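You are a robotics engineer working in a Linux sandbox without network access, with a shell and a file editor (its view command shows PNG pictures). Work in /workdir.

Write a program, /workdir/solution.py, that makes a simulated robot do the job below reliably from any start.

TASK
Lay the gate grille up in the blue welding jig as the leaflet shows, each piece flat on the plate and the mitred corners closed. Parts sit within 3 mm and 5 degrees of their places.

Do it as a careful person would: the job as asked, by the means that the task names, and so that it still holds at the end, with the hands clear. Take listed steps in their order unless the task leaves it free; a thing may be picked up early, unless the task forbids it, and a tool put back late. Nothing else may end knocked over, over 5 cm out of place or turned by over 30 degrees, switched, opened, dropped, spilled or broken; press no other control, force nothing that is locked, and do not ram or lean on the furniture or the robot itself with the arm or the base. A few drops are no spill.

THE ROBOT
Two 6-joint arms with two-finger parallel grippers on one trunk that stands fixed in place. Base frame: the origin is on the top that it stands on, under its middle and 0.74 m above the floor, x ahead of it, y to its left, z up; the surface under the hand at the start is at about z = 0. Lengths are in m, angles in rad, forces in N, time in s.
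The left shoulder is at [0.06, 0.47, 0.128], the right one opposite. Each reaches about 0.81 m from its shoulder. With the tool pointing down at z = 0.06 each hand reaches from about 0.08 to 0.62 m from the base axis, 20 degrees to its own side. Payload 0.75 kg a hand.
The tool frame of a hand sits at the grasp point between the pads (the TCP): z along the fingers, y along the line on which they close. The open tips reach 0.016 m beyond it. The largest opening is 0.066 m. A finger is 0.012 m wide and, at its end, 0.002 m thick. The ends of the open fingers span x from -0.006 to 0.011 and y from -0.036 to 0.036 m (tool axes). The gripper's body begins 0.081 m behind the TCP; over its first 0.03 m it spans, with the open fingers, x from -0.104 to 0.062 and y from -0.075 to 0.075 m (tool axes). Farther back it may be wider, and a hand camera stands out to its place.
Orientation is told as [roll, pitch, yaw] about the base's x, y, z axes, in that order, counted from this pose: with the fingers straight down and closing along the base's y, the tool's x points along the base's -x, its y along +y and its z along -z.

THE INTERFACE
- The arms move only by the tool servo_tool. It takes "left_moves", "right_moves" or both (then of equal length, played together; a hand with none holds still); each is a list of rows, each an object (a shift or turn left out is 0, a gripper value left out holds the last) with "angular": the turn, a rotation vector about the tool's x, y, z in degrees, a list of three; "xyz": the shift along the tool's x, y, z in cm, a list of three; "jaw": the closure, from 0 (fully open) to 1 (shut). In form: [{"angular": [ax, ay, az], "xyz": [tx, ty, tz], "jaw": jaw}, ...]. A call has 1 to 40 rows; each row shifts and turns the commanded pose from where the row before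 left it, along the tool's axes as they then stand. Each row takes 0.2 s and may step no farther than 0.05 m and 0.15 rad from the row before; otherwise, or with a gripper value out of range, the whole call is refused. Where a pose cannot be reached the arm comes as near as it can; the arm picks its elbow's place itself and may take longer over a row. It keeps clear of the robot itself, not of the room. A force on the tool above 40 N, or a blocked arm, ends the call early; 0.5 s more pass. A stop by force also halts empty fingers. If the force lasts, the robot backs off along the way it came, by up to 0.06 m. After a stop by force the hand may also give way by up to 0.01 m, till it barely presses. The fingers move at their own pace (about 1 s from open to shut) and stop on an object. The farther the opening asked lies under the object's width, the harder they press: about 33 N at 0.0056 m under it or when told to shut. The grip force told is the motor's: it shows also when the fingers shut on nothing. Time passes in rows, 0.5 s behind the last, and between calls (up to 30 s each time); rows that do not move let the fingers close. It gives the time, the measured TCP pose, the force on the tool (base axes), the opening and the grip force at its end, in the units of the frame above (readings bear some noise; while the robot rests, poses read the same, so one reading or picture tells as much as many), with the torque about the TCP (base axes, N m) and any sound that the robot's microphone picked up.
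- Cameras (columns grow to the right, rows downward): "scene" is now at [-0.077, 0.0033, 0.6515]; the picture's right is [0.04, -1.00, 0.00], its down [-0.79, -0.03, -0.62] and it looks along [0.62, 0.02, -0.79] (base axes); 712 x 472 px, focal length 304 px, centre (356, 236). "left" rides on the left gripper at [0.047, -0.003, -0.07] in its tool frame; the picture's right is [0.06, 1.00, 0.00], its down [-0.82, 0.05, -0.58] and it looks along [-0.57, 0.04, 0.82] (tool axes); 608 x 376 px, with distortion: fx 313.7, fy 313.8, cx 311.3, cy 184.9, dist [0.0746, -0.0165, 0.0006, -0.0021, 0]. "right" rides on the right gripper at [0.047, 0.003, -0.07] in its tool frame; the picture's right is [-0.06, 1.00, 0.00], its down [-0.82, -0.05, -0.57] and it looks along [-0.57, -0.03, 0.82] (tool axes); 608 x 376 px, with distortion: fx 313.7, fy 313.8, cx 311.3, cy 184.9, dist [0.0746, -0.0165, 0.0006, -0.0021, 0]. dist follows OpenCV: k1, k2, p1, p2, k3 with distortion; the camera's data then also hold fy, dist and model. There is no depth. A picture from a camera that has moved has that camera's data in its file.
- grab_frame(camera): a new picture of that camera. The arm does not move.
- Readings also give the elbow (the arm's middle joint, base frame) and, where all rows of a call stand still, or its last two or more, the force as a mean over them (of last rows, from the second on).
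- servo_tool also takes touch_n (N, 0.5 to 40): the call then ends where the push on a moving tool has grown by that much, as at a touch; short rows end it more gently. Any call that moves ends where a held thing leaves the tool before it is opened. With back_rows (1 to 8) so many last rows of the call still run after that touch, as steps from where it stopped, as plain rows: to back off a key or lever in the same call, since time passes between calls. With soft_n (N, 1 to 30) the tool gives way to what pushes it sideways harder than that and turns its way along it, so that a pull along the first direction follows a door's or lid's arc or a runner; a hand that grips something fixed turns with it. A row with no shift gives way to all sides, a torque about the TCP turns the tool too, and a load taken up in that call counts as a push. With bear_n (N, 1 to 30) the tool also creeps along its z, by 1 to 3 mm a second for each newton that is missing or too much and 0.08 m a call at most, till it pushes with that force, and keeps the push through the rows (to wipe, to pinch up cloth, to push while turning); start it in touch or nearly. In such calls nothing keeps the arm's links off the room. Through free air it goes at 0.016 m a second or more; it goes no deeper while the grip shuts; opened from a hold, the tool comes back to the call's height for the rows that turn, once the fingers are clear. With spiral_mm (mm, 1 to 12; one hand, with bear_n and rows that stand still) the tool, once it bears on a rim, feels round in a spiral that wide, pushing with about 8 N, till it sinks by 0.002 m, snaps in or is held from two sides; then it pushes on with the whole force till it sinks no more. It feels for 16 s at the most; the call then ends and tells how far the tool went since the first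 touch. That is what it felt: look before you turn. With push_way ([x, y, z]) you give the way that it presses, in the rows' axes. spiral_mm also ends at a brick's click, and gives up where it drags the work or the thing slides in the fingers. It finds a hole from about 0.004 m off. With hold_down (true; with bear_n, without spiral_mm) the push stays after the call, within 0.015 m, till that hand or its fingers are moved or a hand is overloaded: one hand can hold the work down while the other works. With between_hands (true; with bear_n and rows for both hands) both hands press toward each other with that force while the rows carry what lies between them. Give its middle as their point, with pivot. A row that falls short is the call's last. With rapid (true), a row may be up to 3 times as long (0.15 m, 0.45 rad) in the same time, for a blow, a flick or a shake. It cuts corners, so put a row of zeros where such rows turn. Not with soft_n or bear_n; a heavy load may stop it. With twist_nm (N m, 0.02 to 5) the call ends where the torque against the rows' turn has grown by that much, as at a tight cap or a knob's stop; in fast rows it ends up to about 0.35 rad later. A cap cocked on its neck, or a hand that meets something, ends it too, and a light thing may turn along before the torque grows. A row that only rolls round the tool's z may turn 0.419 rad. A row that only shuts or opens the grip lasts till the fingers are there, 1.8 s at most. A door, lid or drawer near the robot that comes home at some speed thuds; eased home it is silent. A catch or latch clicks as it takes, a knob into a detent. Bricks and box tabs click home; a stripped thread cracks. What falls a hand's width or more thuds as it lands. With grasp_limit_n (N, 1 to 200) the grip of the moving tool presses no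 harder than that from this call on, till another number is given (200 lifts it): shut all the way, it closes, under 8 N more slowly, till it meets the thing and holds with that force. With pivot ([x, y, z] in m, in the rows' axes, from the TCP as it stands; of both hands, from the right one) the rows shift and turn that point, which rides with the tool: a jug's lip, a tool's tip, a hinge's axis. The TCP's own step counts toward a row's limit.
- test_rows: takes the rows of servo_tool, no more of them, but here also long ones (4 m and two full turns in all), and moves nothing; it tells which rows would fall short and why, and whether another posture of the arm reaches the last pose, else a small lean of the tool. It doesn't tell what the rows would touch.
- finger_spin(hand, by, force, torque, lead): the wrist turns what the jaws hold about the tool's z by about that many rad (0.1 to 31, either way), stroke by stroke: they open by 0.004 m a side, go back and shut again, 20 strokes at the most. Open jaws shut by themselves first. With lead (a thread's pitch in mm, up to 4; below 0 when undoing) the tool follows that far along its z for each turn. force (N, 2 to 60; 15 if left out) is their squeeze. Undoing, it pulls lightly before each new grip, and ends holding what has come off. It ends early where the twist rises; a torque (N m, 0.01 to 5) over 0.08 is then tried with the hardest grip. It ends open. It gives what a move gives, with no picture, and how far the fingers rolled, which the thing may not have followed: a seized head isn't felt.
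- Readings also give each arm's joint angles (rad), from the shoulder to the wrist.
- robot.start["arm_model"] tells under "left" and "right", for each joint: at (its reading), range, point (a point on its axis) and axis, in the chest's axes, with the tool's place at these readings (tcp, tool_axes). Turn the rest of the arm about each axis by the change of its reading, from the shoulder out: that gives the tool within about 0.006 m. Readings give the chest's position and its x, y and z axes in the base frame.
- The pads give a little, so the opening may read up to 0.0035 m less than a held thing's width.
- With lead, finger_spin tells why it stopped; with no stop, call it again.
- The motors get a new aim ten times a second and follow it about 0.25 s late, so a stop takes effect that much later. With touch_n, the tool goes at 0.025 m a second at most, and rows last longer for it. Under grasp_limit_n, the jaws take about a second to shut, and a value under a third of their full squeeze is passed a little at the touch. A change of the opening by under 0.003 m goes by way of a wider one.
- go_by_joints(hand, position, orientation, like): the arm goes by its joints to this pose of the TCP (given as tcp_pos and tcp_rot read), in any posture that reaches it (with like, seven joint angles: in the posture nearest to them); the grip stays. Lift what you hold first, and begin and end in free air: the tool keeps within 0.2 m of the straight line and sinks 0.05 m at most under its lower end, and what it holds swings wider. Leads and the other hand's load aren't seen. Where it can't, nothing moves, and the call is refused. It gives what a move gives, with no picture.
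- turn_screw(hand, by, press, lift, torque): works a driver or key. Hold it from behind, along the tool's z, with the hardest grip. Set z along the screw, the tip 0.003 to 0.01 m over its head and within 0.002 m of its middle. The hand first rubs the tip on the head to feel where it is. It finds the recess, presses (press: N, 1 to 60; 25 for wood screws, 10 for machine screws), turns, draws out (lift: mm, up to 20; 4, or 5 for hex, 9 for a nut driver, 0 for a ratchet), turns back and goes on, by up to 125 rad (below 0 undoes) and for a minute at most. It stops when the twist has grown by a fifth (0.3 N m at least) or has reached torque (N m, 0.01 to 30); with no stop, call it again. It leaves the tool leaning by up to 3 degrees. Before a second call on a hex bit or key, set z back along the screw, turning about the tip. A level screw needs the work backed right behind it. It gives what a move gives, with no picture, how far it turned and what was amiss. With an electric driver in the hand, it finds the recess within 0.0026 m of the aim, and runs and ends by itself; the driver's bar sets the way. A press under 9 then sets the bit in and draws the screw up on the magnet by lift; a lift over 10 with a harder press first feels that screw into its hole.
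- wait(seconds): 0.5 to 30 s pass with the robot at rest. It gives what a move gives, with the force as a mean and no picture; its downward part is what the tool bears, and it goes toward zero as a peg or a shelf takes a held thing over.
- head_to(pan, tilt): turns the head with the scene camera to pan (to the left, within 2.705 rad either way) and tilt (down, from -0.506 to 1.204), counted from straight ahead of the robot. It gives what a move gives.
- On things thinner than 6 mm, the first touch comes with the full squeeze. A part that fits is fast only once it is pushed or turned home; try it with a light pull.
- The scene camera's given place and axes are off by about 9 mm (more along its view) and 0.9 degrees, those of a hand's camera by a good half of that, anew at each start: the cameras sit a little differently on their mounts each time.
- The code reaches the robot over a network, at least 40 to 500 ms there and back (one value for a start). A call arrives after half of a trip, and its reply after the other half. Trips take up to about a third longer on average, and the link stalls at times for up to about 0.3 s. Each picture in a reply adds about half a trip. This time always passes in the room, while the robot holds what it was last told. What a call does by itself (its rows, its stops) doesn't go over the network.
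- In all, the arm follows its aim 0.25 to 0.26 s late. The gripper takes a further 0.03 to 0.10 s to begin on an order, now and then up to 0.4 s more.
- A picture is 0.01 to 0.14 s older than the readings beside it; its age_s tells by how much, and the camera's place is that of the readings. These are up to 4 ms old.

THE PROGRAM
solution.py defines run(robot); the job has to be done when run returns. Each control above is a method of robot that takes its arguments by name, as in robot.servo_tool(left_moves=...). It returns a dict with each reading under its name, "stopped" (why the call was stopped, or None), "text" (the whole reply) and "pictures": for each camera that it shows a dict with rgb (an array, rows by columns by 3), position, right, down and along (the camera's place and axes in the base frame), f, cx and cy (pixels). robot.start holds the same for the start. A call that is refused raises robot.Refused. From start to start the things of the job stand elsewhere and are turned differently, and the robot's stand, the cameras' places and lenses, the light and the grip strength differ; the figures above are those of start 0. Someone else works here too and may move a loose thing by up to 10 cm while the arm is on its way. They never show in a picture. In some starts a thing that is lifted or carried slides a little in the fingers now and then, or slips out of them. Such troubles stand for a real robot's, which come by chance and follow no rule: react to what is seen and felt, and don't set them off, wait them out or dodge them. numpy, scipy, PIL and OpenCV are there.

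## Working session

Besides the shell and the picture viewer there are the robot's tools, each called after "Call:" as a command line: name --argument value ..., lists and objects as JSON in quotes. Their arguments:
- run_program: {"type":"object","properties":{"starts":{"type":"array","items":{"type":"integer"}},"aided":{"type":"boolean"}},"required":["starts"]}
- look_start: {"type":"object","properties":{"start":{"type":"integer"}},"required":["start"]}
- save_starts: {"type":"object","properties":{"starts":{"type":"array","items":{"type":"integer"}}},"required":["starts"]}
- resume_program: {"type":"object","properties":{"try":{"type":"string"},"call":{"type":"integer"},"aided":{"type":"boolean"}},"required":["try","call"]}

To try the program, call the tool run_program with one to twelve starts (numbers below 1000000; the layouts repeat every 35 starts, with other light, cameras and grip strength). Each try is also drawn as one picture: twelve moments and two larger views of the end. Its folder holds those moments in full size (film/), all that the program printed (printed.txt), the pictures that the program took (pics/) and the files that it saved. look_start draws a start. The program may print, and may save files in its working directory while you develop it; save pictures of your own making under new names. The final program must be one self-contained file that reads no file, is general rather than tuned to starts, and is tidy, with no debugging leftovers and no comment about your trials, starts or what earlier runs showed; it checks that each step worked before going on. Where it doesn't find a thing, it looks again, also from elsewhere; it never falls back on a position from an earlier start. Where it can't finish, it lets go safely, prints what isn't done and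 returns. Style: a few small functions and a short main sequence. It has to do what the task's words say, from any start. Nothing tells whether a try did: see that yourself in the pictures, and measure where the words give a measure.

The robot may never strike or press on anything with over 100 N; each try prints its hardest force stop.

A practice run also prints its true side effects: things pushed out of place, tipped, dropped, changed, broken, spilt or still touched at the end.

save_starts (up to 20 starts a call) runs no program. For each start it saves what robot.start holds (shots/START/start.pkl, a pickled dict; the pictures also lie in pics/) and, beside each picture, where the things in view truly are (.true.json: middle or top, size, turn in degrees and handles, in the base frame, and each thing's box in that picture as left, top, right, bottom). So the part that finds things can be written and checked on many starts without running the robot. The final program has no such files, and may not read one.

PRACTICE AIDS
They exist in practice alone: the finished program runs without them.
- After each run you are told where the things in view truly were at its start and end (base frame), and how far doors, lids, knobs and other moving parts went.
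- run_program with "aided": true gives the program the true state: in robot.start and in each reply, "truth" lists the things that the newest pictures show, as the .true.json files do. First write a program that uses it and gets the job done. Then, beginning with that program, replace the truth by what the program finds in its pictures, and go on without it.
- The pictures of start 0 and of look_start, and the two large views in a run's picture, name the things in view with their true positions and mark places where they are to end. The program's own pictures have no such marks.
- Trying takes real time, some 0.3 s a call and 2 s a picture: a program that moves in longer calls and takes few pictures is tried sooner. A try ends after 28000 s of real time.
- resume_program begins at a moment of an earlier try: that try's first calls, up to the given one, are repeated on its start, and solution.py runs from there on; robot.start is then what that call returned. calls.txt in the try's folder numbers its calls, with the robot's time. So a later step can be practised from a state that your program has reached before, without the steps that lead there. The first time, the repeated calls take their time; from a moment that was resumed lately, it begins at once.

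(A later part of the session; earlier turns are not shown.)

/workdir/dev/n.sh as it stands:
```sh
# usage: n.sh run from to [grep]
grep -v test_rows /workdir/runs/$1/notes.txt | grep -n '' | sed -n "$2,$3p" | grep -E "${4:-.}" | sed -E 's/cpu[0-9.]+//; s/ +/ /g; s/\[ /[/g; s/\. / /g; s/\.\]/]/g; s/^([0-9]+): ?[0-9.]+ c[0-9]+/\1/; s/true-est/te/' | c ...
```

Call:
run_program --starts '[301,317,318,319,320,324,329,330,332,334,342,346]' --aided true

```text
start 301: the program ran to its end; ended at 1709 s after 967 calls; force stops 0; side effects: none; picture: runs/021_start301/film.png
truly, at the start (base frame, m): blue welding jig middle [0.335, 0.11, 0.012], turned -90.0 degrees; grille ring middle [0.193, -0.294, 0.01], turned -138.0 degrees; grille ring middle [0.32, -0.223, 0.025], turned -161.0 degrees; grille ring middle [0.499, -0.215, 0.01], turned 110.0 degrees; grille ring middle [0.176, -0.187, 0.01], turned -134.0 degrees; grille diamond middle [0.484, -0.328, 0.01], turned -106.0 degrees; grille diamond middle [0.351, -0.337, 0.017], turned -73.0 degrees; grille bar middle [0.186, -0.083, 0.008], turned -53.0 degrees; grille bar middle [0.339, -0.078, 0.023], turned 147.0 degrees; long mitred tube middle [0.254, 0.405, 0.025], turned -90.0 degrees; long mitred tube middle [0.192, 0.369, 0.01], turned 80.0 degrees; short mitred tube middle [0.362, 0.405, 0.025], turned -90.0 degrees; short mitred tube middle [0.47, 0.451, 0.02], turned -143.0 degrees; ring board middle [0.335, -0.185, 0.008], turned -90.0 degrees; tube board middle [0.335, 0.405, 0.008], turned -90.0 degrees; leaflet middle [0.55, 0.11, 0.133], turned -90.0 degrees
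truly, at the end (base frame, m): blue welding jig middle [0.335, 0.11, 0.012], turned -90.0 degrees; grille ring middle [0.307, 0.039, 0.022], turned -2.0 degrees; grille ring middle [0.362, 0.181, 0.022], turned -95.0 degrees; grille ring middle [0.363, 0.039, 0.022], turned 123.0 degrees; grille ring middle [0.307, 0.182, 0.022], turned -103.0 degrees; grille diamond middle [0.308, 0.11, 0.022], turned -45.0 degrees; grille diamond middle [0.362, 0.11, 0.022], turned 135.0 degrees; grille bar middle [0.334, 0.075, 0.02], turned 0.0 degrees; grille bar middle [0.334, 0.145, 0.02], turned 0.0 degrees; long mitred tube middle [0.269, 0.111, 0.022], turned -90.0 degrees; long mitred tube middle [0.4, 0.11, 0.022], turned 90.0 degrees; short mitred tube middle [0.334, 0.22, 0.022], turned -180.0 degrees; short mitred tube middle [0.334, 0.002, 0.022], turned 0.0 degrees; tube board middle [0.335, 0.405, 0.008], turned -90.0 degrees
Trying again: there is no way to the bar.

start 317: the program ran to its end; ended at 1840 s after 806 calls; force stops 0; side effects: none; picture: runs/021_start317/film.png
truly, at the start (base frame, m): blue welding jig middle [0.285, 0.06, 0.012], turned -90.0 degrees; grille ring middle [0.109, 0.036, 0.01], turned -160.0 degrees; grille ring middle [0.301, -0.174, 0.025], turned 179.0 degrees; grille ring middle [0.142, -0.33, 0.01], turned -62.0 degrees; grille ring middle [0.203, -0.131, 0.025], turned 150.0 degrees; grille diamond middle [0.406, -0.2, 0.019], turned -90.0 degrees; grille diamond middle [0.119, -0.071, 0.01], turned -178.0 degrees; grille bar middle [0.422, -0.383, 0.008], turned -106.0 degrees; grille bar middle [0.313, -0.407, 0.016], turned 128.0 degrees; long mitred tube middle [0.204, 0.355, 0.025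], turned -90.0 degrees; long mitred tube middle [0.258, 0.355, 0.025], turned -90.0 degrees; short mitred tube middle [0.384, 0.413, 0.025], turned 90.0 degrees; short mitred tube middle [0.138, 0.269, 0.01], turned -92.0 degrees; leaflet middle [0.5, 0.06, 0.133], turned -90.0 degrees; ring board middle [0.285, -0.235, 0.008], turned -90.0 degrees; tube board middle [0.285, 0.355, 0.008], turned -90.0 degrees
truly, at the end (base frame, m): blue welding jig middle [0.285, 0.06, 0.012], turned -90.0 degrees; grille ring middle [0.257, 0.132, 0.022], turned 125.0 degrees; grille ring middle [0.312, 0.131, 0.022], turned -120.0 degrees; grille ring middle [0.257, -0.011, 0.022], turned -61.0 degrees; grille ring middle [0.313, -0.011, 0.022], turned 123.0 degrees; grille diamond middle [0.312, 0.06, 0.022], turned -45.0 degrees; grille diamond middle [0.258, 0.06, 0.022], turned 135.0 degrees; grille bar middle [0.284, 0.095, 0.02], turned 0.0 degrees; grille bar middle [0.285, 0.025, 0.02], turned 180.0 degrees; long mitred tube middle [0.35, 0.06, 0.022], turned 90.0 degrees; long mitred tube middle [0.219, 0.061, 0.022], turned -90.0 degrees; short mitred tube middle [0.284, 0.169, 0.022], turned 180.0 degrees; short mitred tube middle [0.284, -0.048, 0.022], turned 0.0 degrees
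Trying again: the fingers did not close on the bar.

start 318: the program ran to its end; ended at 1690 s after 980 calls; force stops 0; side effects: none; picture: runs/021_start318/film.png
truly, at the start (base frame, m): blue welding jig middle [0.335, -0.09, 0.012], turned -90.0 degrees; grille ring middle [0.296, -0.569, 0.01], turned -35.0 degrees; grille ring middle [0.191, -0.276, 0.01], turned -5.0 degrees; grille ring middle [0.369, -0.362, 0.025], turned -13.0 degrees; grille ring middle [0.192, -0.152, 0.01], turned 67.0 degrees; grille diamond middle [0.501, -0.502, 0.01], turned 153.0 degrees; grille diamond middle [0.508, -0.376, 0.01], turned 95.0 degrees; grille bar middle [0.159, -0.36, 0.008], turned -31.0 degrees; grille bar middle [0.409, -0.485, 0.023], turned -112.0 degrees; long mitred tube middle [0.207, 0.212, 0.02], turned -78.0 degrees; long mitred tube middle [0.326, 0.308, 0.025], turned 86.0 degrees; short mitred tube middle [0.508, 0.208, 0.01], turned -70.0 degrees; short mitred tube middle [0.395, 0.162, 0.025], turned 82.0 degrees; tube board middle [0.332, 0.223, 0.008], turned -89.0 degrees; leaflet middle [0.55, -0.09, 0.133], turned -90.0 degrees; ring board middle [0.335, -0.385, 0.008], turned -90.0 degrees
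truly, at the end (base frame, m): blue welding jig middle [0.335, -0.09, 0.012], turned -90.0 degrees; grille ring middle [0.363, -0.161, 0.022], turned 24.0 degrees; grille ring middle [0.307, -0.018, 0.022], turned 10.0 degrees; grille ring middle [0.363, -0.019, 0.022], turned 21.0 degrees; grille ring middle [0.308, -0.161, 0.022], turned 37.0 degrees; grille diamond middle [0.362, -0.09, 0.022], turned 135.0 degrees; grille diamond middle [0.308, -0.091, 0.022], turned -135.0 degrees; grille bar middle [0.335, -0.126, 0.02], turned -180.0 degrees; grille bar middle [0.335, -0.054, 0.02], turned 179.0 degrees; long mitred tube middle [0.27, -0.09, 0.022], turned -90.0 degrees; long mitred tube middle [0.401, -0.09, 0.022], turned 90.0 degrees; short mitred tube middle [0.335, 0.019, 0.022], turned -180.0 degrees; short mitred tube middle [0.336, -0.198, 0.022], turned 0.0 degrees

start 319: the program ran to its end; ended at 1738 s after 975 calls; force stops 0; side effects: none; picture: runs/021_start319/film.png
truly, at the start (base frame, m): blue welding jig middle [0.335, 0.01, 0.012], turned -90.0 degrees; grille ring middle [0.175, -0.137, 0.01], turned -27.0 degrees; grille ring middle [0.266, -0.262, 0.025], turned -86.0 degrees; grille ring middle [0.382, -0.18, 0.025], turned -5.0 degrees; grille ring middle [0.175, -0.221, 0.01], turned 11.0 degrees; grille diamond middle [0.155, -0.059, 0.01], turned -164.0 degrees; grille diamond middle [0.163, -0.345, 0.01], turned 163.0 degrees; grille bar middle [0.343, -0.445, 0.008], turned -172.0 degrees; grille bar middle [0.481, -0.311, 0.008], turned 126.0 degrees; long mitred tube middle [0.172, 0.246, 0.01], turned -79.0 degrees; long mitred tube middle [0.254, 0.407, 0.025], turned -98.0 degrees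; short mitred tube middle [0.358, 0.308, 0.025], turned -91.0 degrees; short mitred tube middle [0.461, 0.323, 0.022], turned 11.0 degrees; leaflet middle [0.55, 0.01, 0.133], turned -90.0 degrees; ring board middle [0.335, -0.285, 0.008], turned -90.0 degrees; tube board middle [0.331, 0.308, 0.008], turned -91.0 degrees
truly, at the end (base frame, m): blue welding jig middle [0.335, 0.01, 0.012], turned -90.0 degrees; grille ring middle [0.308, -0.061, 0.022], turned -56.0 degrees; grille ring middle [0.362, 0.082, 0.022], turned -85.0 degrees; grille ring middle [0.363, -0.061, 0.022], turned -3.0 degrees; grille ring middle [0.308, 0.082, 0.022], turned 7.0 degrees; grille diamond middle [0.362, 0.009, 0.022], turned -135.0 degrees; grille diamond middle [0.308, 0.01, 0.022], turned 135.0 degrees; grille bar middle [0.335, -0.026, 0.02], turned -180.0 degrees; grille bar middle [0.336, 0.047, 0.02], turned 0.0 degrees; long mitred tube middle [0.401, 0.011, 0.022], turned 90.0 degrees; long mitred tube middle [0.27, 0.01, 0.022], turned -90.0 degrees; short mitred tube middle [0.335, 0.12, 0.022], turned -180.0 degrees; short mitred tube middle [0.336, -0.099, 0.022], turned 0.0 degrees
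Trying again: the ring does not go into its place.
Trying again: the fingers do not get down beside the short tube.
Trying again: the fingers do not get down beside the short tube.

start 320: the program ran to its end; ended at 1320 s after 742 calls; force stops 0; side effects: none; picture: runs/021_start320/film.png
truly, at the start (base frame, m): blue welding jig middle [0.335, 0.01, 0.012], turned -90.0 degrees; grille ring middle [0.181, -0.004, 0.01], turned -8.0 degrees; grille ring middle [0.376, -0.396, 0.025], turned 78.0 degrees; grille ring middle [0.399, -0.197, 0.025], turned -7.0 degrees; grille ring middle [0.292, -0.448, 0.01], turned 173.0 degrees; grille diamond middle [0.204, -0.267, 0.01], turned 9.0 degrees; grille diamond middle [0.468, -0.419, 0.01], turned -178.0 degrees; grille bar middle [0.199, -0.358, 0.008], turned -105.0 degrees; grille bar middle [0.157, -0.2, 0.008], turned -164.0 degrees; long mitred tube middle [0.256, 0.381, 0.025], turned -96.0 degrees; long mitred tube middle [0.308, 0.305, 0.025], turned -90.0 degrees; short mitred tube middle [0.165, 0.297, 0.01], turned 50.0 degrees; short mitred tube middle [0.409, 0.404, 0.025], turned -69.0 degrees; tube board middle [0.335, 0.305, 0.008], turned -90.0 degrees; ring board middle [0.335, -0.285, 0.008], turned -90.0 degrees; leaflet middle [0.551, 0.024, 0.133], turned -90.0 degrees
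truly, at the end (base frame, m): blue welding jig middle [0.335, 0.01, 0.012], turned -90.0 degrees; grille ring middle [0.308, 0.082, 0.022], turned 7.0 degrees; grille ring middle [0.363, 0.081, 0.022], turned -99.0 degrees; grille ring middle [0.363, -0.061, 0.022], turned -33.0 degrees; grille ring middle [0.308, -0.061, 0.022], turned -172.0 degrees; grille diamond middle [0.308, 0.01, 0.022], turned 45.0 degrees; grille diamond middle [0.362, 0.01, 0.022], turned 135.0 degrees; grille bar middle [0.335, -0.026, 0.02], turned -180.0 degrees; grille bar middle [0.335, 0.046, 0.02], turned 180.0 degrees; long mitred tube middle [0.269, 0.01, 0.022], turned -90.0 degrees; long mitred tube middle [0.401, 0.01, 0.022], turned 90.0 degrees; short mitred tube middle [0.336, -0.098, 0.022], turned 0.0 degrees; short mitred tube middle [0.336, 0.119, 0.022], turned 180.0 degrees

start 324: the program ran to its end; ended at 3763 s after 1361 calls; force stops 0; side effects: none; picture: runs/021_start324/film.png
truly, at the start (base frame, m): blue welding jig middle [0.273, 0.001, 0.012], turned -5.0 degrees; grille ring middle [0.174, -0.222, 0.01], turned -165.0 degrees; grille ring middle [0.283, -0.47, 0.01], turned 44.0 degrees; grille ring middle [0.259, -0.252, 0.025], turned -110.0 degrees; grille ring middle [0.338, -0.371, 0.025], turned -112.0 degrees; grille diamond middle [0.202, -0.341, 0.01], turned 11.0 degrees; grille diamond middle [0.414, -0.438, 0.018], turned -127.0 degrees; grille bar middle [0.51, -0.399, 0.008], turned 6.0 degrees; grille bar middle [0.423, -0.322, 0.023], turned -93.0 degrees; long mitred tube middle [0.162, 0.274, 0.01], turned -67.0 degrees; long mitred tube middle [0.308, 0.305, 0.025], turned -90.0 degrees; short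 mitred tube middle [0.362, 0.305, 0.025], turned -90.0 degrees; short mitred tube middle [0.459, 0.306, 0.01], turned -86.0 degrees; leaflet middle [0.55, 0.01, 0.133], turned -90.0 degrees; ring board middle [0.335, -0.285, 0.008], turned -90.0 degrees; tube board middle [0.335, 0.305, 0.008], turned -90.0 degrees
truly, at the end (base frame, m): blue welding jig middle [0.273, 0.001, 0.012], turned -5.0 degrees; grille ring middle [0.204, 0.034, 0.022], turned -156.0 degrees; grille ring middle [0.342, -0.033, 0.022], turned 99.0 degrees; grille ring middle [0.2, -0.02, 0.022], turned -85.0 degrees; grille ring middle [0.347, 0.022, 0.022], turned -177.0 degrees; grille diamond middle [0.276, 0.028, 0.022], turned 40.0 degrees; grille diamond middle [0.271, -0.026, 0.022], turned -50.0 degrees; grille bar middle [0.239, 0.004, 0.02], turned 85.0 degrees; grille bar middle [0.309, -0.003, 0.02], turned -95.0 degrees; long mitred tube middle [0.162, 0.274, 0.01], turned -67.0 degrees; long mitred tube middle [0.279, 0.066, 0.022], turned 175.0 degrees; short mitred tube middle [0.362, 0.305, 0.025], turned -90.0 degrees; short mitred tube middle [0.459, 0.306, 0.01], turned -86.0 degrees
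Not done: a long tube is not in its place.
Not done: a short tube is not in its place.

start 329: the program ran to its end; ended at 1523 s after 897 calls; force stops 0; side effects: none; picture: runs/021_start329/film.png
truly, at the start (base frame, m): blue welding jig middle [0.285, 0.11, 0.012], turned -90.0 degrees; grille ring middle [0.284, -0.325, 0.021], turned 30.0 degrees; grille ring middle [0.434, -0.245, 0.01], turned 116.0 degrees; grille ring middle [0.263, -0.23, 0.025], turned 13.0 degrees; grille ring middle [0.464, -0.156, 0.01], turned 21.0 degrees; grille diamond middle [0.169, -0.2, 0.022], turned 42.0 degrees; grille diamond middle [0.142, -0.088, 0.01], turned -28.0 degrees; grille bar middle [0.37, -0.115, 0.023], turned -90.0 degrees; grille bar middle [0.415, -0.338, 0.008], turned 173.0 degrees; long mitred tube middle [0.204, 0.405, 0.025], turned -90.0 degrees; long mitred tube middle [0.258, 0.405, 0.025], turned -90.0 degrees; short mitred tube middle [0.312, 0.405, 0.025], turned -90.0 degrees; short mitred tube middle [0.414, 0.455, 0.021], turned 133.0 degrees; tube board middle [0.285, 0.405, 0.008], turned -90.0 degrees; leaflet middle [0.5, 0.11, 0.133], turned -90.0 degrees
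truly, at the end (base frame, m): blue welding jig middle [0.285, 0.11, 0.012], turned -90.0 degrees; grille ring middle [0.257, 0.181, 0.022], turned 152.0 degrees; grille ring middle [0.257, 0.039, 0.022], turned 147.0 degrees; grille ring middle [0.313, 0.039, 0.022], turned -79.0 degrees; grille ring middle [0.313, 0.181, 0.022], turned 113.0 degrees; grille diamond middle [0.258, 0.11, 0.022], turned 135.0 degrees; grille diamond middle [0.312, 0.109, 0.022], turned 45.0 degrees; grille bar middle [0.285, 0.074, 0.02], turned 180.0 degrees; grille bar middle [0.285, 0.145, 0.02], turned 0.0 degrees; long mitred tube middle [0.219, 0.111, 0.022], turned -90.0 degrees; long mitred tube middle [0.351, 0.109, 0.022], turned 90.0 degrees; short mitred tube middle [0.286, 0.218, 0.022], turned -180.0 degrees; short mitred tube middle [0.285, 0.002, 0.022], turned 0.0 degrees; tube board middle [0.285, 0.405, 0.008], turned -90.0 degrees

start 330: the program ran to its end; ended at 1946 s after 1056 calls; force stops 0; side effects: none; picture: runs/021_start330/film.png
truly, at the start (base frame, m): blue welding jig middle [0.335, 0.21, 0.012], turned -90.0 degrees; grille ring middle [0.178, -0.015, 0.01], turned -95.0 degrees; grille ring middle [0.297, -0.033, 0.025], turned 16.0 degrees; grille ring middle [0.481, -0.102, 0.01], turned -40.0 degrees; grille ring middle [0.168, 0.076, 0.01], turned 45.0 degrees; grille diamond middle [0.18, -0.18, 0.01], turned 2.0 degrees; grille diamond middle [0.391, -0.159, 0.025], turned 98.0 degrees; grille bar middle [0.38, -0.254, 0.008], turned -162.0 degrees; grille bar middle [0.245, -0.238, 0.008], turned -6.0 degrees; long mitred tube middle [0.18, 0.546, 0.01], turned -85.0 degrees; long mitred tube middle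 [0.318, 0.576, 0.025], turned 90.0 degrees; short mitred tube middle [0.358, 0.512, 0.025], turned -89.0 degrees; short mitred tube middle [0.469, 0.533, 0.019], turned 57.0 degrees; tube board middle [0.331, 0.511, 0.008], turned -89.0 degrees; leaflet middle [0.55, 0.21, 0.133], turned -90.0 degrees; ring board middle [0.333, -0.074, 0.008], turned -91.0 degrees
truly, at the end (base frame, m): blue welding jig middle [0.335, 0.21, 0.012], turned -90.0 degrees; grille ring middle [0.363, 0.281, 0.022], turned -62.0 degrees; grille ring middle [0.363, 0.139, 0.022], turned 32.0 degrees; grille ring middle [0.307, 0.139, 0.022], turned -7.0 degrees; grille ring middle [0.307, 0.281, 0.022], turned 78.0 degrees; grille diamond middle [0.308, 0.209, 0.022], turned 45.0 degrees; grille diamond middle [0.362, 0.21, 0.022], turned 135.0 degrees; grille bar middle [0.334, 0.246, 0.02], turned -180.0 degrees; grille bar middle [0.335, 0.174, 0.02], turned -180.0 degrees; long mitred tube middle [0.269, 0.211, 0.022], turned -90.0 degrees; long mitred tube middle [0.4, 0.21, 0.022], turned 90.0 degrees; short mitred tube middle [0.335, 0.32, 0.022], turned 180.0 degrees; short mitred tube middle [0.334, 0.102, 0.022], turned 0.0 degrees; tube board middle [0.331, 0.511, 0.008], turned -89.0 degrees
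Trying again: the fingers do not get down beside the diamond.
Trying again: the bar slipped out.

start 332: the program ran to its end; ended at 1587 s after 874 calls; force stops 0; side effects: none; picture: runs/021_start332/film.png
truly, at the start (base frame, m): blue welding jig middle [0.335, 0.01, 0.012], turned -90.0 degrees; grille ring middle [0.354, -0.279, 0.025], turned -4.0 degrees; grille ring middle [0.248, -0.379, 0.025], turned 37.0 degrees; grille ring middle [0.176, -0.184, 0.01], turned -77.0 degrees; grille ring middle [0.443, -0.421, 0.018], turned 166.0 degrees; grille diamond middle [0.198, -0.081, 0.01], turned -147.0 degrees; grille diamond middle [0.389, -0.191, 0.025], turned 174.0 degrees; grille bar middle [0.343, -0.469, 0.008], turned -167.0 degrees; grille bar middle [0.163, -0.288, 0.008], turned -85.0 degrees; long mitred tube middle [0.268, 0.289, 0.025], turned -87.0 degrees; long mitred tube middle [0.18, 0.224, 0.01], turned -103.0 degrees; short mitred tube middle [0.509, 0.298, 0.01], turned -131.0 degrees; short mitred tube middle [0.351, 0.309, 0.025], turned 128.0 degrees; tube board middle [0.335, 0.305, 0.008], turned -90.0 degrees; leaflet middle [0.55, 0.01, 0.133], turned -90.0 degrees; ring board middle [0.335, -0.285, 0.008], turned -90.0 degrees
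truly, at the end (base frame, m): blue welding jig middle [0.335, 0.01, 0.012], turned -90.0 degrees; grille ring middle [0.308, 0.081, 0.022], turned 25.0 degrees; grille ring middle [0.363, 0.082, 0.022], turned 40.0 degrees; grille ring middle [0.308, -0.061, 0.022], turned -75.0 degrees; grille ring middle [0.363, -0.061, 0.022], turned -128.0 degrees; grille diamond middle [0.308, 0.01, 0.022], turned -135.0 degrees; grille diamond middle [0.362, 0.009, 0.022], turned -135.0 degrees; grille bar middle [0.335, -0.026, 0.02], turned 180.0 degrees; grille bar middle [0.335, 0.045, 0.02], turned 0.0 degrees; long mitred tube middle [0.27, 0.01, 0.022], turned -90.0 degrees; long mitred tube middle [0.401, 0.011, 0.022], turned 90.0 degrees; short mitred tube middle [0.336, -0.098, 0.022], turned 0.0 degrees; short mitred tube middle [0.335, 0.119, 0.022], turned -180.0 degrees

start 334: the program ran to its end; ended at 1583 s after 857 calls; force stops 0; side effects: none; picture: runs/021_start334/film.png
truly, at the start (base frame, m): blue welding jig middle [0.335, 0.11, 0.012], turned -90.0 degrees; grille ring middle [0.265, -0.297, 0.025], turned 164.0 degrees; grille ring middle [0.192, -0.187, 0.01], turned -65.0 degrees; grille ring middle [0.19, 0.158, 0.01], turned -55.0 degrees; grille ring middle [0.167, -0.077, 0.01], turned 25.0 degrees; grille diamond middle [0.366, -0.362, 0.01], turned -28.0 degrees; grille diamond middle [0.467, -0.165, 0.017], turned -170.0 degrees; grille bar middle [0.305, -0.138, 0.023], turned -174.0 degrees; grille bar middle [0.468, -0.32, 0.008], turned 97.0 degrees; long mitred tube middle [0.255, 0.493, 0.025], turned 92.0 degrees; long mitred tube middle [0.224, 0.299, 0.025], turned -10.0 degrees; short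 mitred tube middle [0.343, 0.483, 0.025], turned -96.0 degrees; short mitred tube middle [0.452, 0.48, 0.022], turned 163.0 degrees; tube board middle [0.321, 0.408, 0.008], turned -91.0 degrees; ring board middle [0.335, -0.185, 0.008], turned -90.0 degrees; leaflet middle [0.551, 0.124, 0.133], turned -90.0 degrees
truly, at the end (base frame, m): blue welding jig middle [0.335, 0.11, 0.012], turned -90.0 degrees; grille ring middle [0.363, 0.182, 0.022], turned -142.0 degrees; grille ring middle [0.307, 0.039, 0.022], turned 55.0 degrees; grille ring middle [0.308, 0.181, 0.022], turned -39.0 degrees; grille ring middle [0.362, 0.039, 0.022], turned 53.0 degrees; grille diamond middle [0.308, 0.109, 0.022], turned -45.0 degrees; grille diamond middle [0.362, 0.109, 0.022], turned -135.0 degrees; grille bar middle [0.335, 0.146, 0.02], turned 0.0 degrees; grille bar middle [0.335, 0.074, 0.02], turned 180.0 degrees; long mitred tube middle [0.401, 0.11, 0.022], turned 90.0 degrees; long mitred tube middle [0.269, 0.111, 0.022], turned -90.0 degrees; short mitred tube middle [0.335, 0.219, 0.022], turned 180.0 degrees; short mitred tube middle [0.334, 0.002, 0.022], turned 0.0 degrees; tube board middle [0.321, 0.408, 0.008], turned -91.0 degrees

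start 342: the program ran to its end; ended at 2347 s after 1160 calls; force stops 0; side effects: none; picture: runs/021_start342/film.png
truly, at the start (base frame, m): blue welding jig middle [0.248, 0.022, 0.012], turned 175.0 degrees; grille ring middle [0.449, -0.254, 0.01], turned 0.0 degrees; grille ring middle [0.281, -0.359, 0.025], turned 109.0 degrees; grille ring middle [0.131, -0.197, 0.01], turned 33.0 degrees; grille ring middle [0.364, -0.303, 0.025], turned 81.0 degrees; grille diamond middle [0.206, -0.383, 0.019], turned -151.0 degrees; grille diamond middle [0.427, -0.362, 0.01], turned -4.0 degrees; grille bar middle [0.37, -0.165, 0.023], turned -90.0 degrees; grille bar middle [0.129, -0.321, 0.016], turned -160.0 degrees; long mitred tube middle [0.189, 0.405, 0.025], turned -88.0 degrees; long mitred tube middle [0.258, 0.355, 0.025], turned -90.0 degrees; short mitred tube middle [0.37, 0.409, 0.025], turned -33.0 degrees; short mitred tube middle [0.127, 0.252, 0.01], turned 88.0 degrees; leaflet middle [0.503, 0.04, 0.133], turned -90.0 degrees; ring board middle [0.285, -0.235, 0.008], turned -90.0 degrees; tube board middle [0.285, 0.355, 0.008], turned -90.0 degrees
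truly, at the end (base frame, m): blue welding jig middle [0.248, 0.022, 0.012], turned 175.0 degrees; grille ring middle [0.317, -0.012, 0.022], turned 70.0 degrees; grille ring middle [0.18, 0.055, 0.022], turned 148.0 degrees; grille ring middle [0.175, 0.0, 0.022], turned 28.0 degrees; grille ring middle [0.321, 0.043, 0.022], turned 122.0 degrees; grille diamond middle [0.245, -0.005, 0.022], turned -140.0 degrees; grille diamond middle [0.25, 0.049, 0.022], turned 40.0 degrees; grille bar middle [0.284, 0.018, 0.02], turned -95.0 degrees; grille bar middle [0.212, 0.024, 0.02], turned -95.0 degrees; long mitred tube middle [0.242, -0.044, 0.022], turned -5.0 degrees; long mitred tube middle [0.253, 0.088, 0.022], turned 175.0 degrees; short mitred tube middle [0.14, 0.032, 0.022], turned -94.0 degrees; short mitred tube middle [0.356, 0.013, 0.022], turned 85.0 degrees
Trying again: the long tube is not where it was.

start 346: the program ran to its end; ended at 2138 s after 1066 calls; force stops 0; side effects: none; picture: runs/021_start346/film.png
truly, at the start (base frame, m): 
truly, at the end (base frame, m): blue welding jig middle [0.283, -0.005, 0.012], turned 176.0 degrees; grille ring middle [0.209, -0.027, 0.022], turned 5.0 degrees; grille ring middle [0.214, 0.027, 0.022], turned 38.0 degrees; grille ring middle [0.355, 0.018, 0.022], turned -95.0 degrees; grille ring middle [0.352, -0.037, 0.022], turned -4.0 degrees; grille diamond middle [0.285, 0.022, 0.022], turned 41.0 degrees; grille diamond middle [0.281, -0.032, 0.022], turned 41.0 degrees; grille bar middle [0.247, -0.003, 0.02], turned -94.0 degrees; grille bar middle [0.319, -0.007, 0.02], turned -94.0 degrees; long mitred tube middle [0.278, -0.071, 0.022], turned -4.0 degrees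; long mitred tube middle [0.286, 0.061, 0.022], turned 176.0 degrees; short mitred tube middle [0.173, 0.002, 0.022], turned -94.0 degrees; short mitred tube middle [0.391, -0.013, 0.022], turned 87.0 degrees
```

```bash
cd /workdir; sh dev/n.sh 021_start324 1 3000 'inspect|LOST|TROUBLE|review long' | cut -c1-150 | head -80
```

```text
13 p16 inspect True diamond 0.69 [434.7 -432.5 17.6] y54.0 t20.7
14 p18 inspect True diamond 0.68 [223.4 -334.6 8.6] y10.4 t3.1
15 p20 inspect True ring 0.75 [304.2 -464.3 7.9] y-0.0 t1.3
16 p22 inspect True ring 0.71 [280.5 -245.3 23.5] y-0.0 t0.8
17 p24 inspect True ring 0.69 [195.4 -214.9 7.5] y-0.0 t1.3
18 p26 inspect True ring 0.74 [359.3 -364.9 23.8] y-0.0 t1.1
19 p28 inspect True long tube 0.75 short tube 0.82 bar 0.25 [382.2 312.2 22.9] y90.0 t0.5
20 p30 inspect True long tube 0.75 short tube 0.32 bar 0.13 [327.9 311.5 23.8] y90.2 t1.2
21 p32 inspect True long tube 0.17 short tube 0.42 bar 0.73 [444.7 -316 21.6] y86.5 t1.2
22 p34 inspect True long tube 0.76 short tube 0.70 bar 0.32 [474.8 357.8 9.9] y94.3 t90.6
23 p36 inspect True short tube 0.32 bar 0.77 [531 -393.6 7.6] y6.0 t0.8
24 p38 inspect False short tube 0.39 [200.4 240.3 9.7] y113.1 t1.7
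25 p40 inspect False short tube 0.27 [305.5 182.2 16.1] y178.2 t90.1
28 p42 inspect False short tube 0.07 [206.9 -43.5 34.4] y-45.5 t8.4
31 p44 inspect False short tube 0.23 [380.7 -49.5 30.4] y40.1 t7.6
176 p102 review long tube place None 0.77 jig [-7.2 -305.5 23.9] y-84.8 t0.0 te [0.3 -1.2 1.1] tilt 0
194 p107 review long tube place 1 0.84 jig [-0 -65.6 21.7] y-179.7 t0.0 te [0.3 -0.3 0.3] tilt 0
195 p114 inspect True long tube 0.76 short tube 0.71 [481.4 268.7 9.9] y-85.9 t89.5
196 p116 inspect False short tube 0.37 [200.2 240.4 9.8] y113.3 t1.5
197 p118 inspect False short tube 0.30 [305.7 182.5 16.5] y179.5 t89.2
200 p120 inspect False short tube 0.11 [203.3 -43.9 21.5] y-48.0 t5.0
203 p122 inspect False short tube 0.15 [382.3 -49.4 30.2] y40.2 t7.0
204 p122 review long tube LOST 0.37 0.36 jig [-149.1 -364.6 9.9] y-80.7 t90.6 te [-55.2 -2.8 -296.2] tilt 0
205 p129 inspect True long tube 0.76 short tube 0.72 [481.3 268.6 10.1] y-85.9 t89.6
206 p131 inspect False short tube 0.39 [199.7 240.2 9.2] y113.3 t1.3
207 p133 inspect False short tube 0.33 [306 182.5 16.8] y-179.9 t89.1
210 p135 inspect False short tube 0.10 [203.3 -43.2 21 ] y-48.1 t4.4
213 p137 inspect False short tube 0.15 [376.7 -76.6 32.2] y48.3 t6.5
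214 p137 review long tube LOST 0.33 0.35 jig [-163.4 -276.3 9.9] y-81.0 t90.5 te [-182.9 10 -194.2] tilt 0
215 p144 inspect True long tube 0.76 short tube 0.72 [474.7 358.1 9.9] y94.2 t90.5
216 p146 inspect False short tube 0.39 [199.9 239.9 9.2] y113.3 t1.4
217 p148 inspect False short tube 0.31 [305.8 182.3 16.3] y0.2 t90.4
220 p150 inspect False short tube 0.09 [201.9 -40.3 22.2] y-50.1 t1.6
223 p152 inspect False short tube 0.20 [377 -75.9 32.3] y49.4 t7.0
224 p152 review long tube LOST 0.39 0.33 jig [-163.3 -276.2 10.1] y-81.0 t90.4 te [-182.8 9.8 -194.1] tilt 0
225 p159 inspect True long tube 0.76 short tube 0.71 [474.8 357.9 10.2] y94.3 t90.6
226 p161 inspect False short tube 0.36 [200.1 240.3 9.9] y113.3 t1.5
227 p163 inspect False short tube 0.31 [376.2 175.9 25.9] y1.0 t90.6
230 p165 inspect False short tube 0.11 [203.3 -43.9 21.3] y-47.9 t4.4
233 p167 inspect False short tube 0.17 [389.7 -49.6 43 ] y40.3 t0.7
234 p167 review long tube LOST 0.35 0.34 jig [-149.1 -364.8 9.9] y-80.8 t90.5 te [-56.1 -2.5 -296.1] tilt 0
235 p174 inspect True long tube 0.76 short tube 0.70 [474.7 358 10.2] y94.1 t90.9
236 p176 inspect False short tube 0.35 [199.8 240 8.9] y113.4 t1.3
237 p178 inspect False short tube 0.30 [305.7 183 16.7] y0.2 t92.0
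240 p180 inspect False short tube 0.10 [202 -40 21.6] y-50.3 t1.2
243 p182 inspect False short tube 0.19 [390.5 -49.6 42.8] y40.8 t2.4
244 p182 review long tube LOST 0.33 0.33 jig [-149.1 -364.6 10.2] y-80.8 t90.6 te [-55.6 -3.3 -296.2] tilt 0
245 p189 inspect True long tube 0.75 short tube 0.69 [481.4 268.7 10.2] y-85.9 t89.5
246 p193 inspect True short tube 0.40 [199.6 240 8.8] y113.3 t1.0
247 p193 review long tube LOST 0.33 0.34 jig [-149.1 -364.7 10.2] y-80.9 t90.9 te [-56.4 -4.8 -296 ] tilt 0
248 p202 inspect False long tube 0.44 [267.5 316.7 24.2] y-87.0 t88.6
249 p204 inspect False long tube 0.29 [-86.5 -77.5 18.8] y-95.3 t91.6
250 p208 inspect False long tube 0.44 [477.5 337.2 8.5] y-85.8 t88.5
253 p210 inspect False long tube 0.00 [177 18 15] y-92.2 t90.0
254 p210 review long tube LOST 0.34 0.37 jig [-163.4 -276.3 10.2] y-81.0 t90.5 te [-182.9 9.8 -194.2] tilt 0
255 p215 inspect False long tube 0.45 [251.3 302.7 22.1] y-86.9 t92.3
256 p217 inspect False long tube 0.28 [-86.4 -77.4 18.9] y85.3 t88.2
259 p219 inspect False long tube 0.00 [177 18 15] y-92.2 t90.0
260 p223 inspect False long tube 0.39 [479 268.5 12 ] y92.6 t89.0
261 p226 inspect False long tube 0.28 [-91.9 -49.9 25.1] y-90.4 t94.1
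262 p228 inspect False long tube 0.25 [76.7 862.5 20.3] y-170.7 t90.3
263 p230 inspect False long tube 0.15 [72 38.7 9.6] y26.3 t1.5
266 p232 inspect False long tube 0.07 [239.5 -73.7 36.6] y-47.2 t8.1
267 p235 inspect False long tube 0.25 [-37.9 -82 7.7] y-89.7 t84.7
270 p237 inspect False long tube 0.24 [298.4 -54.2 23.4] y-3.6 t86.8
271 p239 inspect False long tube 0.34 [480.7 268.7 10.2] y-86.4 t90.9
272 p241 inspect False long tube 0.15 [327.1 -714 24.1] y172.5 t9.4
275 p243 inspect False long tube 0.31 [292.9 -60.6 29.7] y-7.3 t41.5
278 p245 inspect False long tube 0.15 [416.7 -35.3 33.1] y121.8 t6.1
281 p247 inspect False long tube 0.05 [302.9 -72.6 20.4] y-22.7 t1.1
284 p249 inspect False long tube 0.22 [442.6 -35.3 21.9] y122.3 t5.3
285 p251 inspect False long tube 0.27 [346.4 190.5 7.8] y1.4 t92.2
286 p253 inspect False long tube 0.24 [294.6 -91.6 20.4] y179.6 t88.8
287 p255 inspect False long tube 0.27 [81.5 -31.4 23.7] y38.2 t6.5
288 p257 inspect False long tube 0.25 [461.2 123.7 26 ] y-106.8 t2.5
289 p259 inspect False long tube 0.28 [315.4 -90.3 21.1] y176.1 t88.6
290 p261 inspect False long tube 0.00 [520 0 20] y0.0 t0.0
291 p263 inspect False long tube 0.16 [166.6 115.5 23.5] y80.9 t1.4
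292 p265 inspect False long tube 0.15 [97.2 -64.4 23.7] y-15.5 t8.5
293 p267 inspect False long tube 0.12 [490.6 112.1 20.6] y-80.7 t5.5
```

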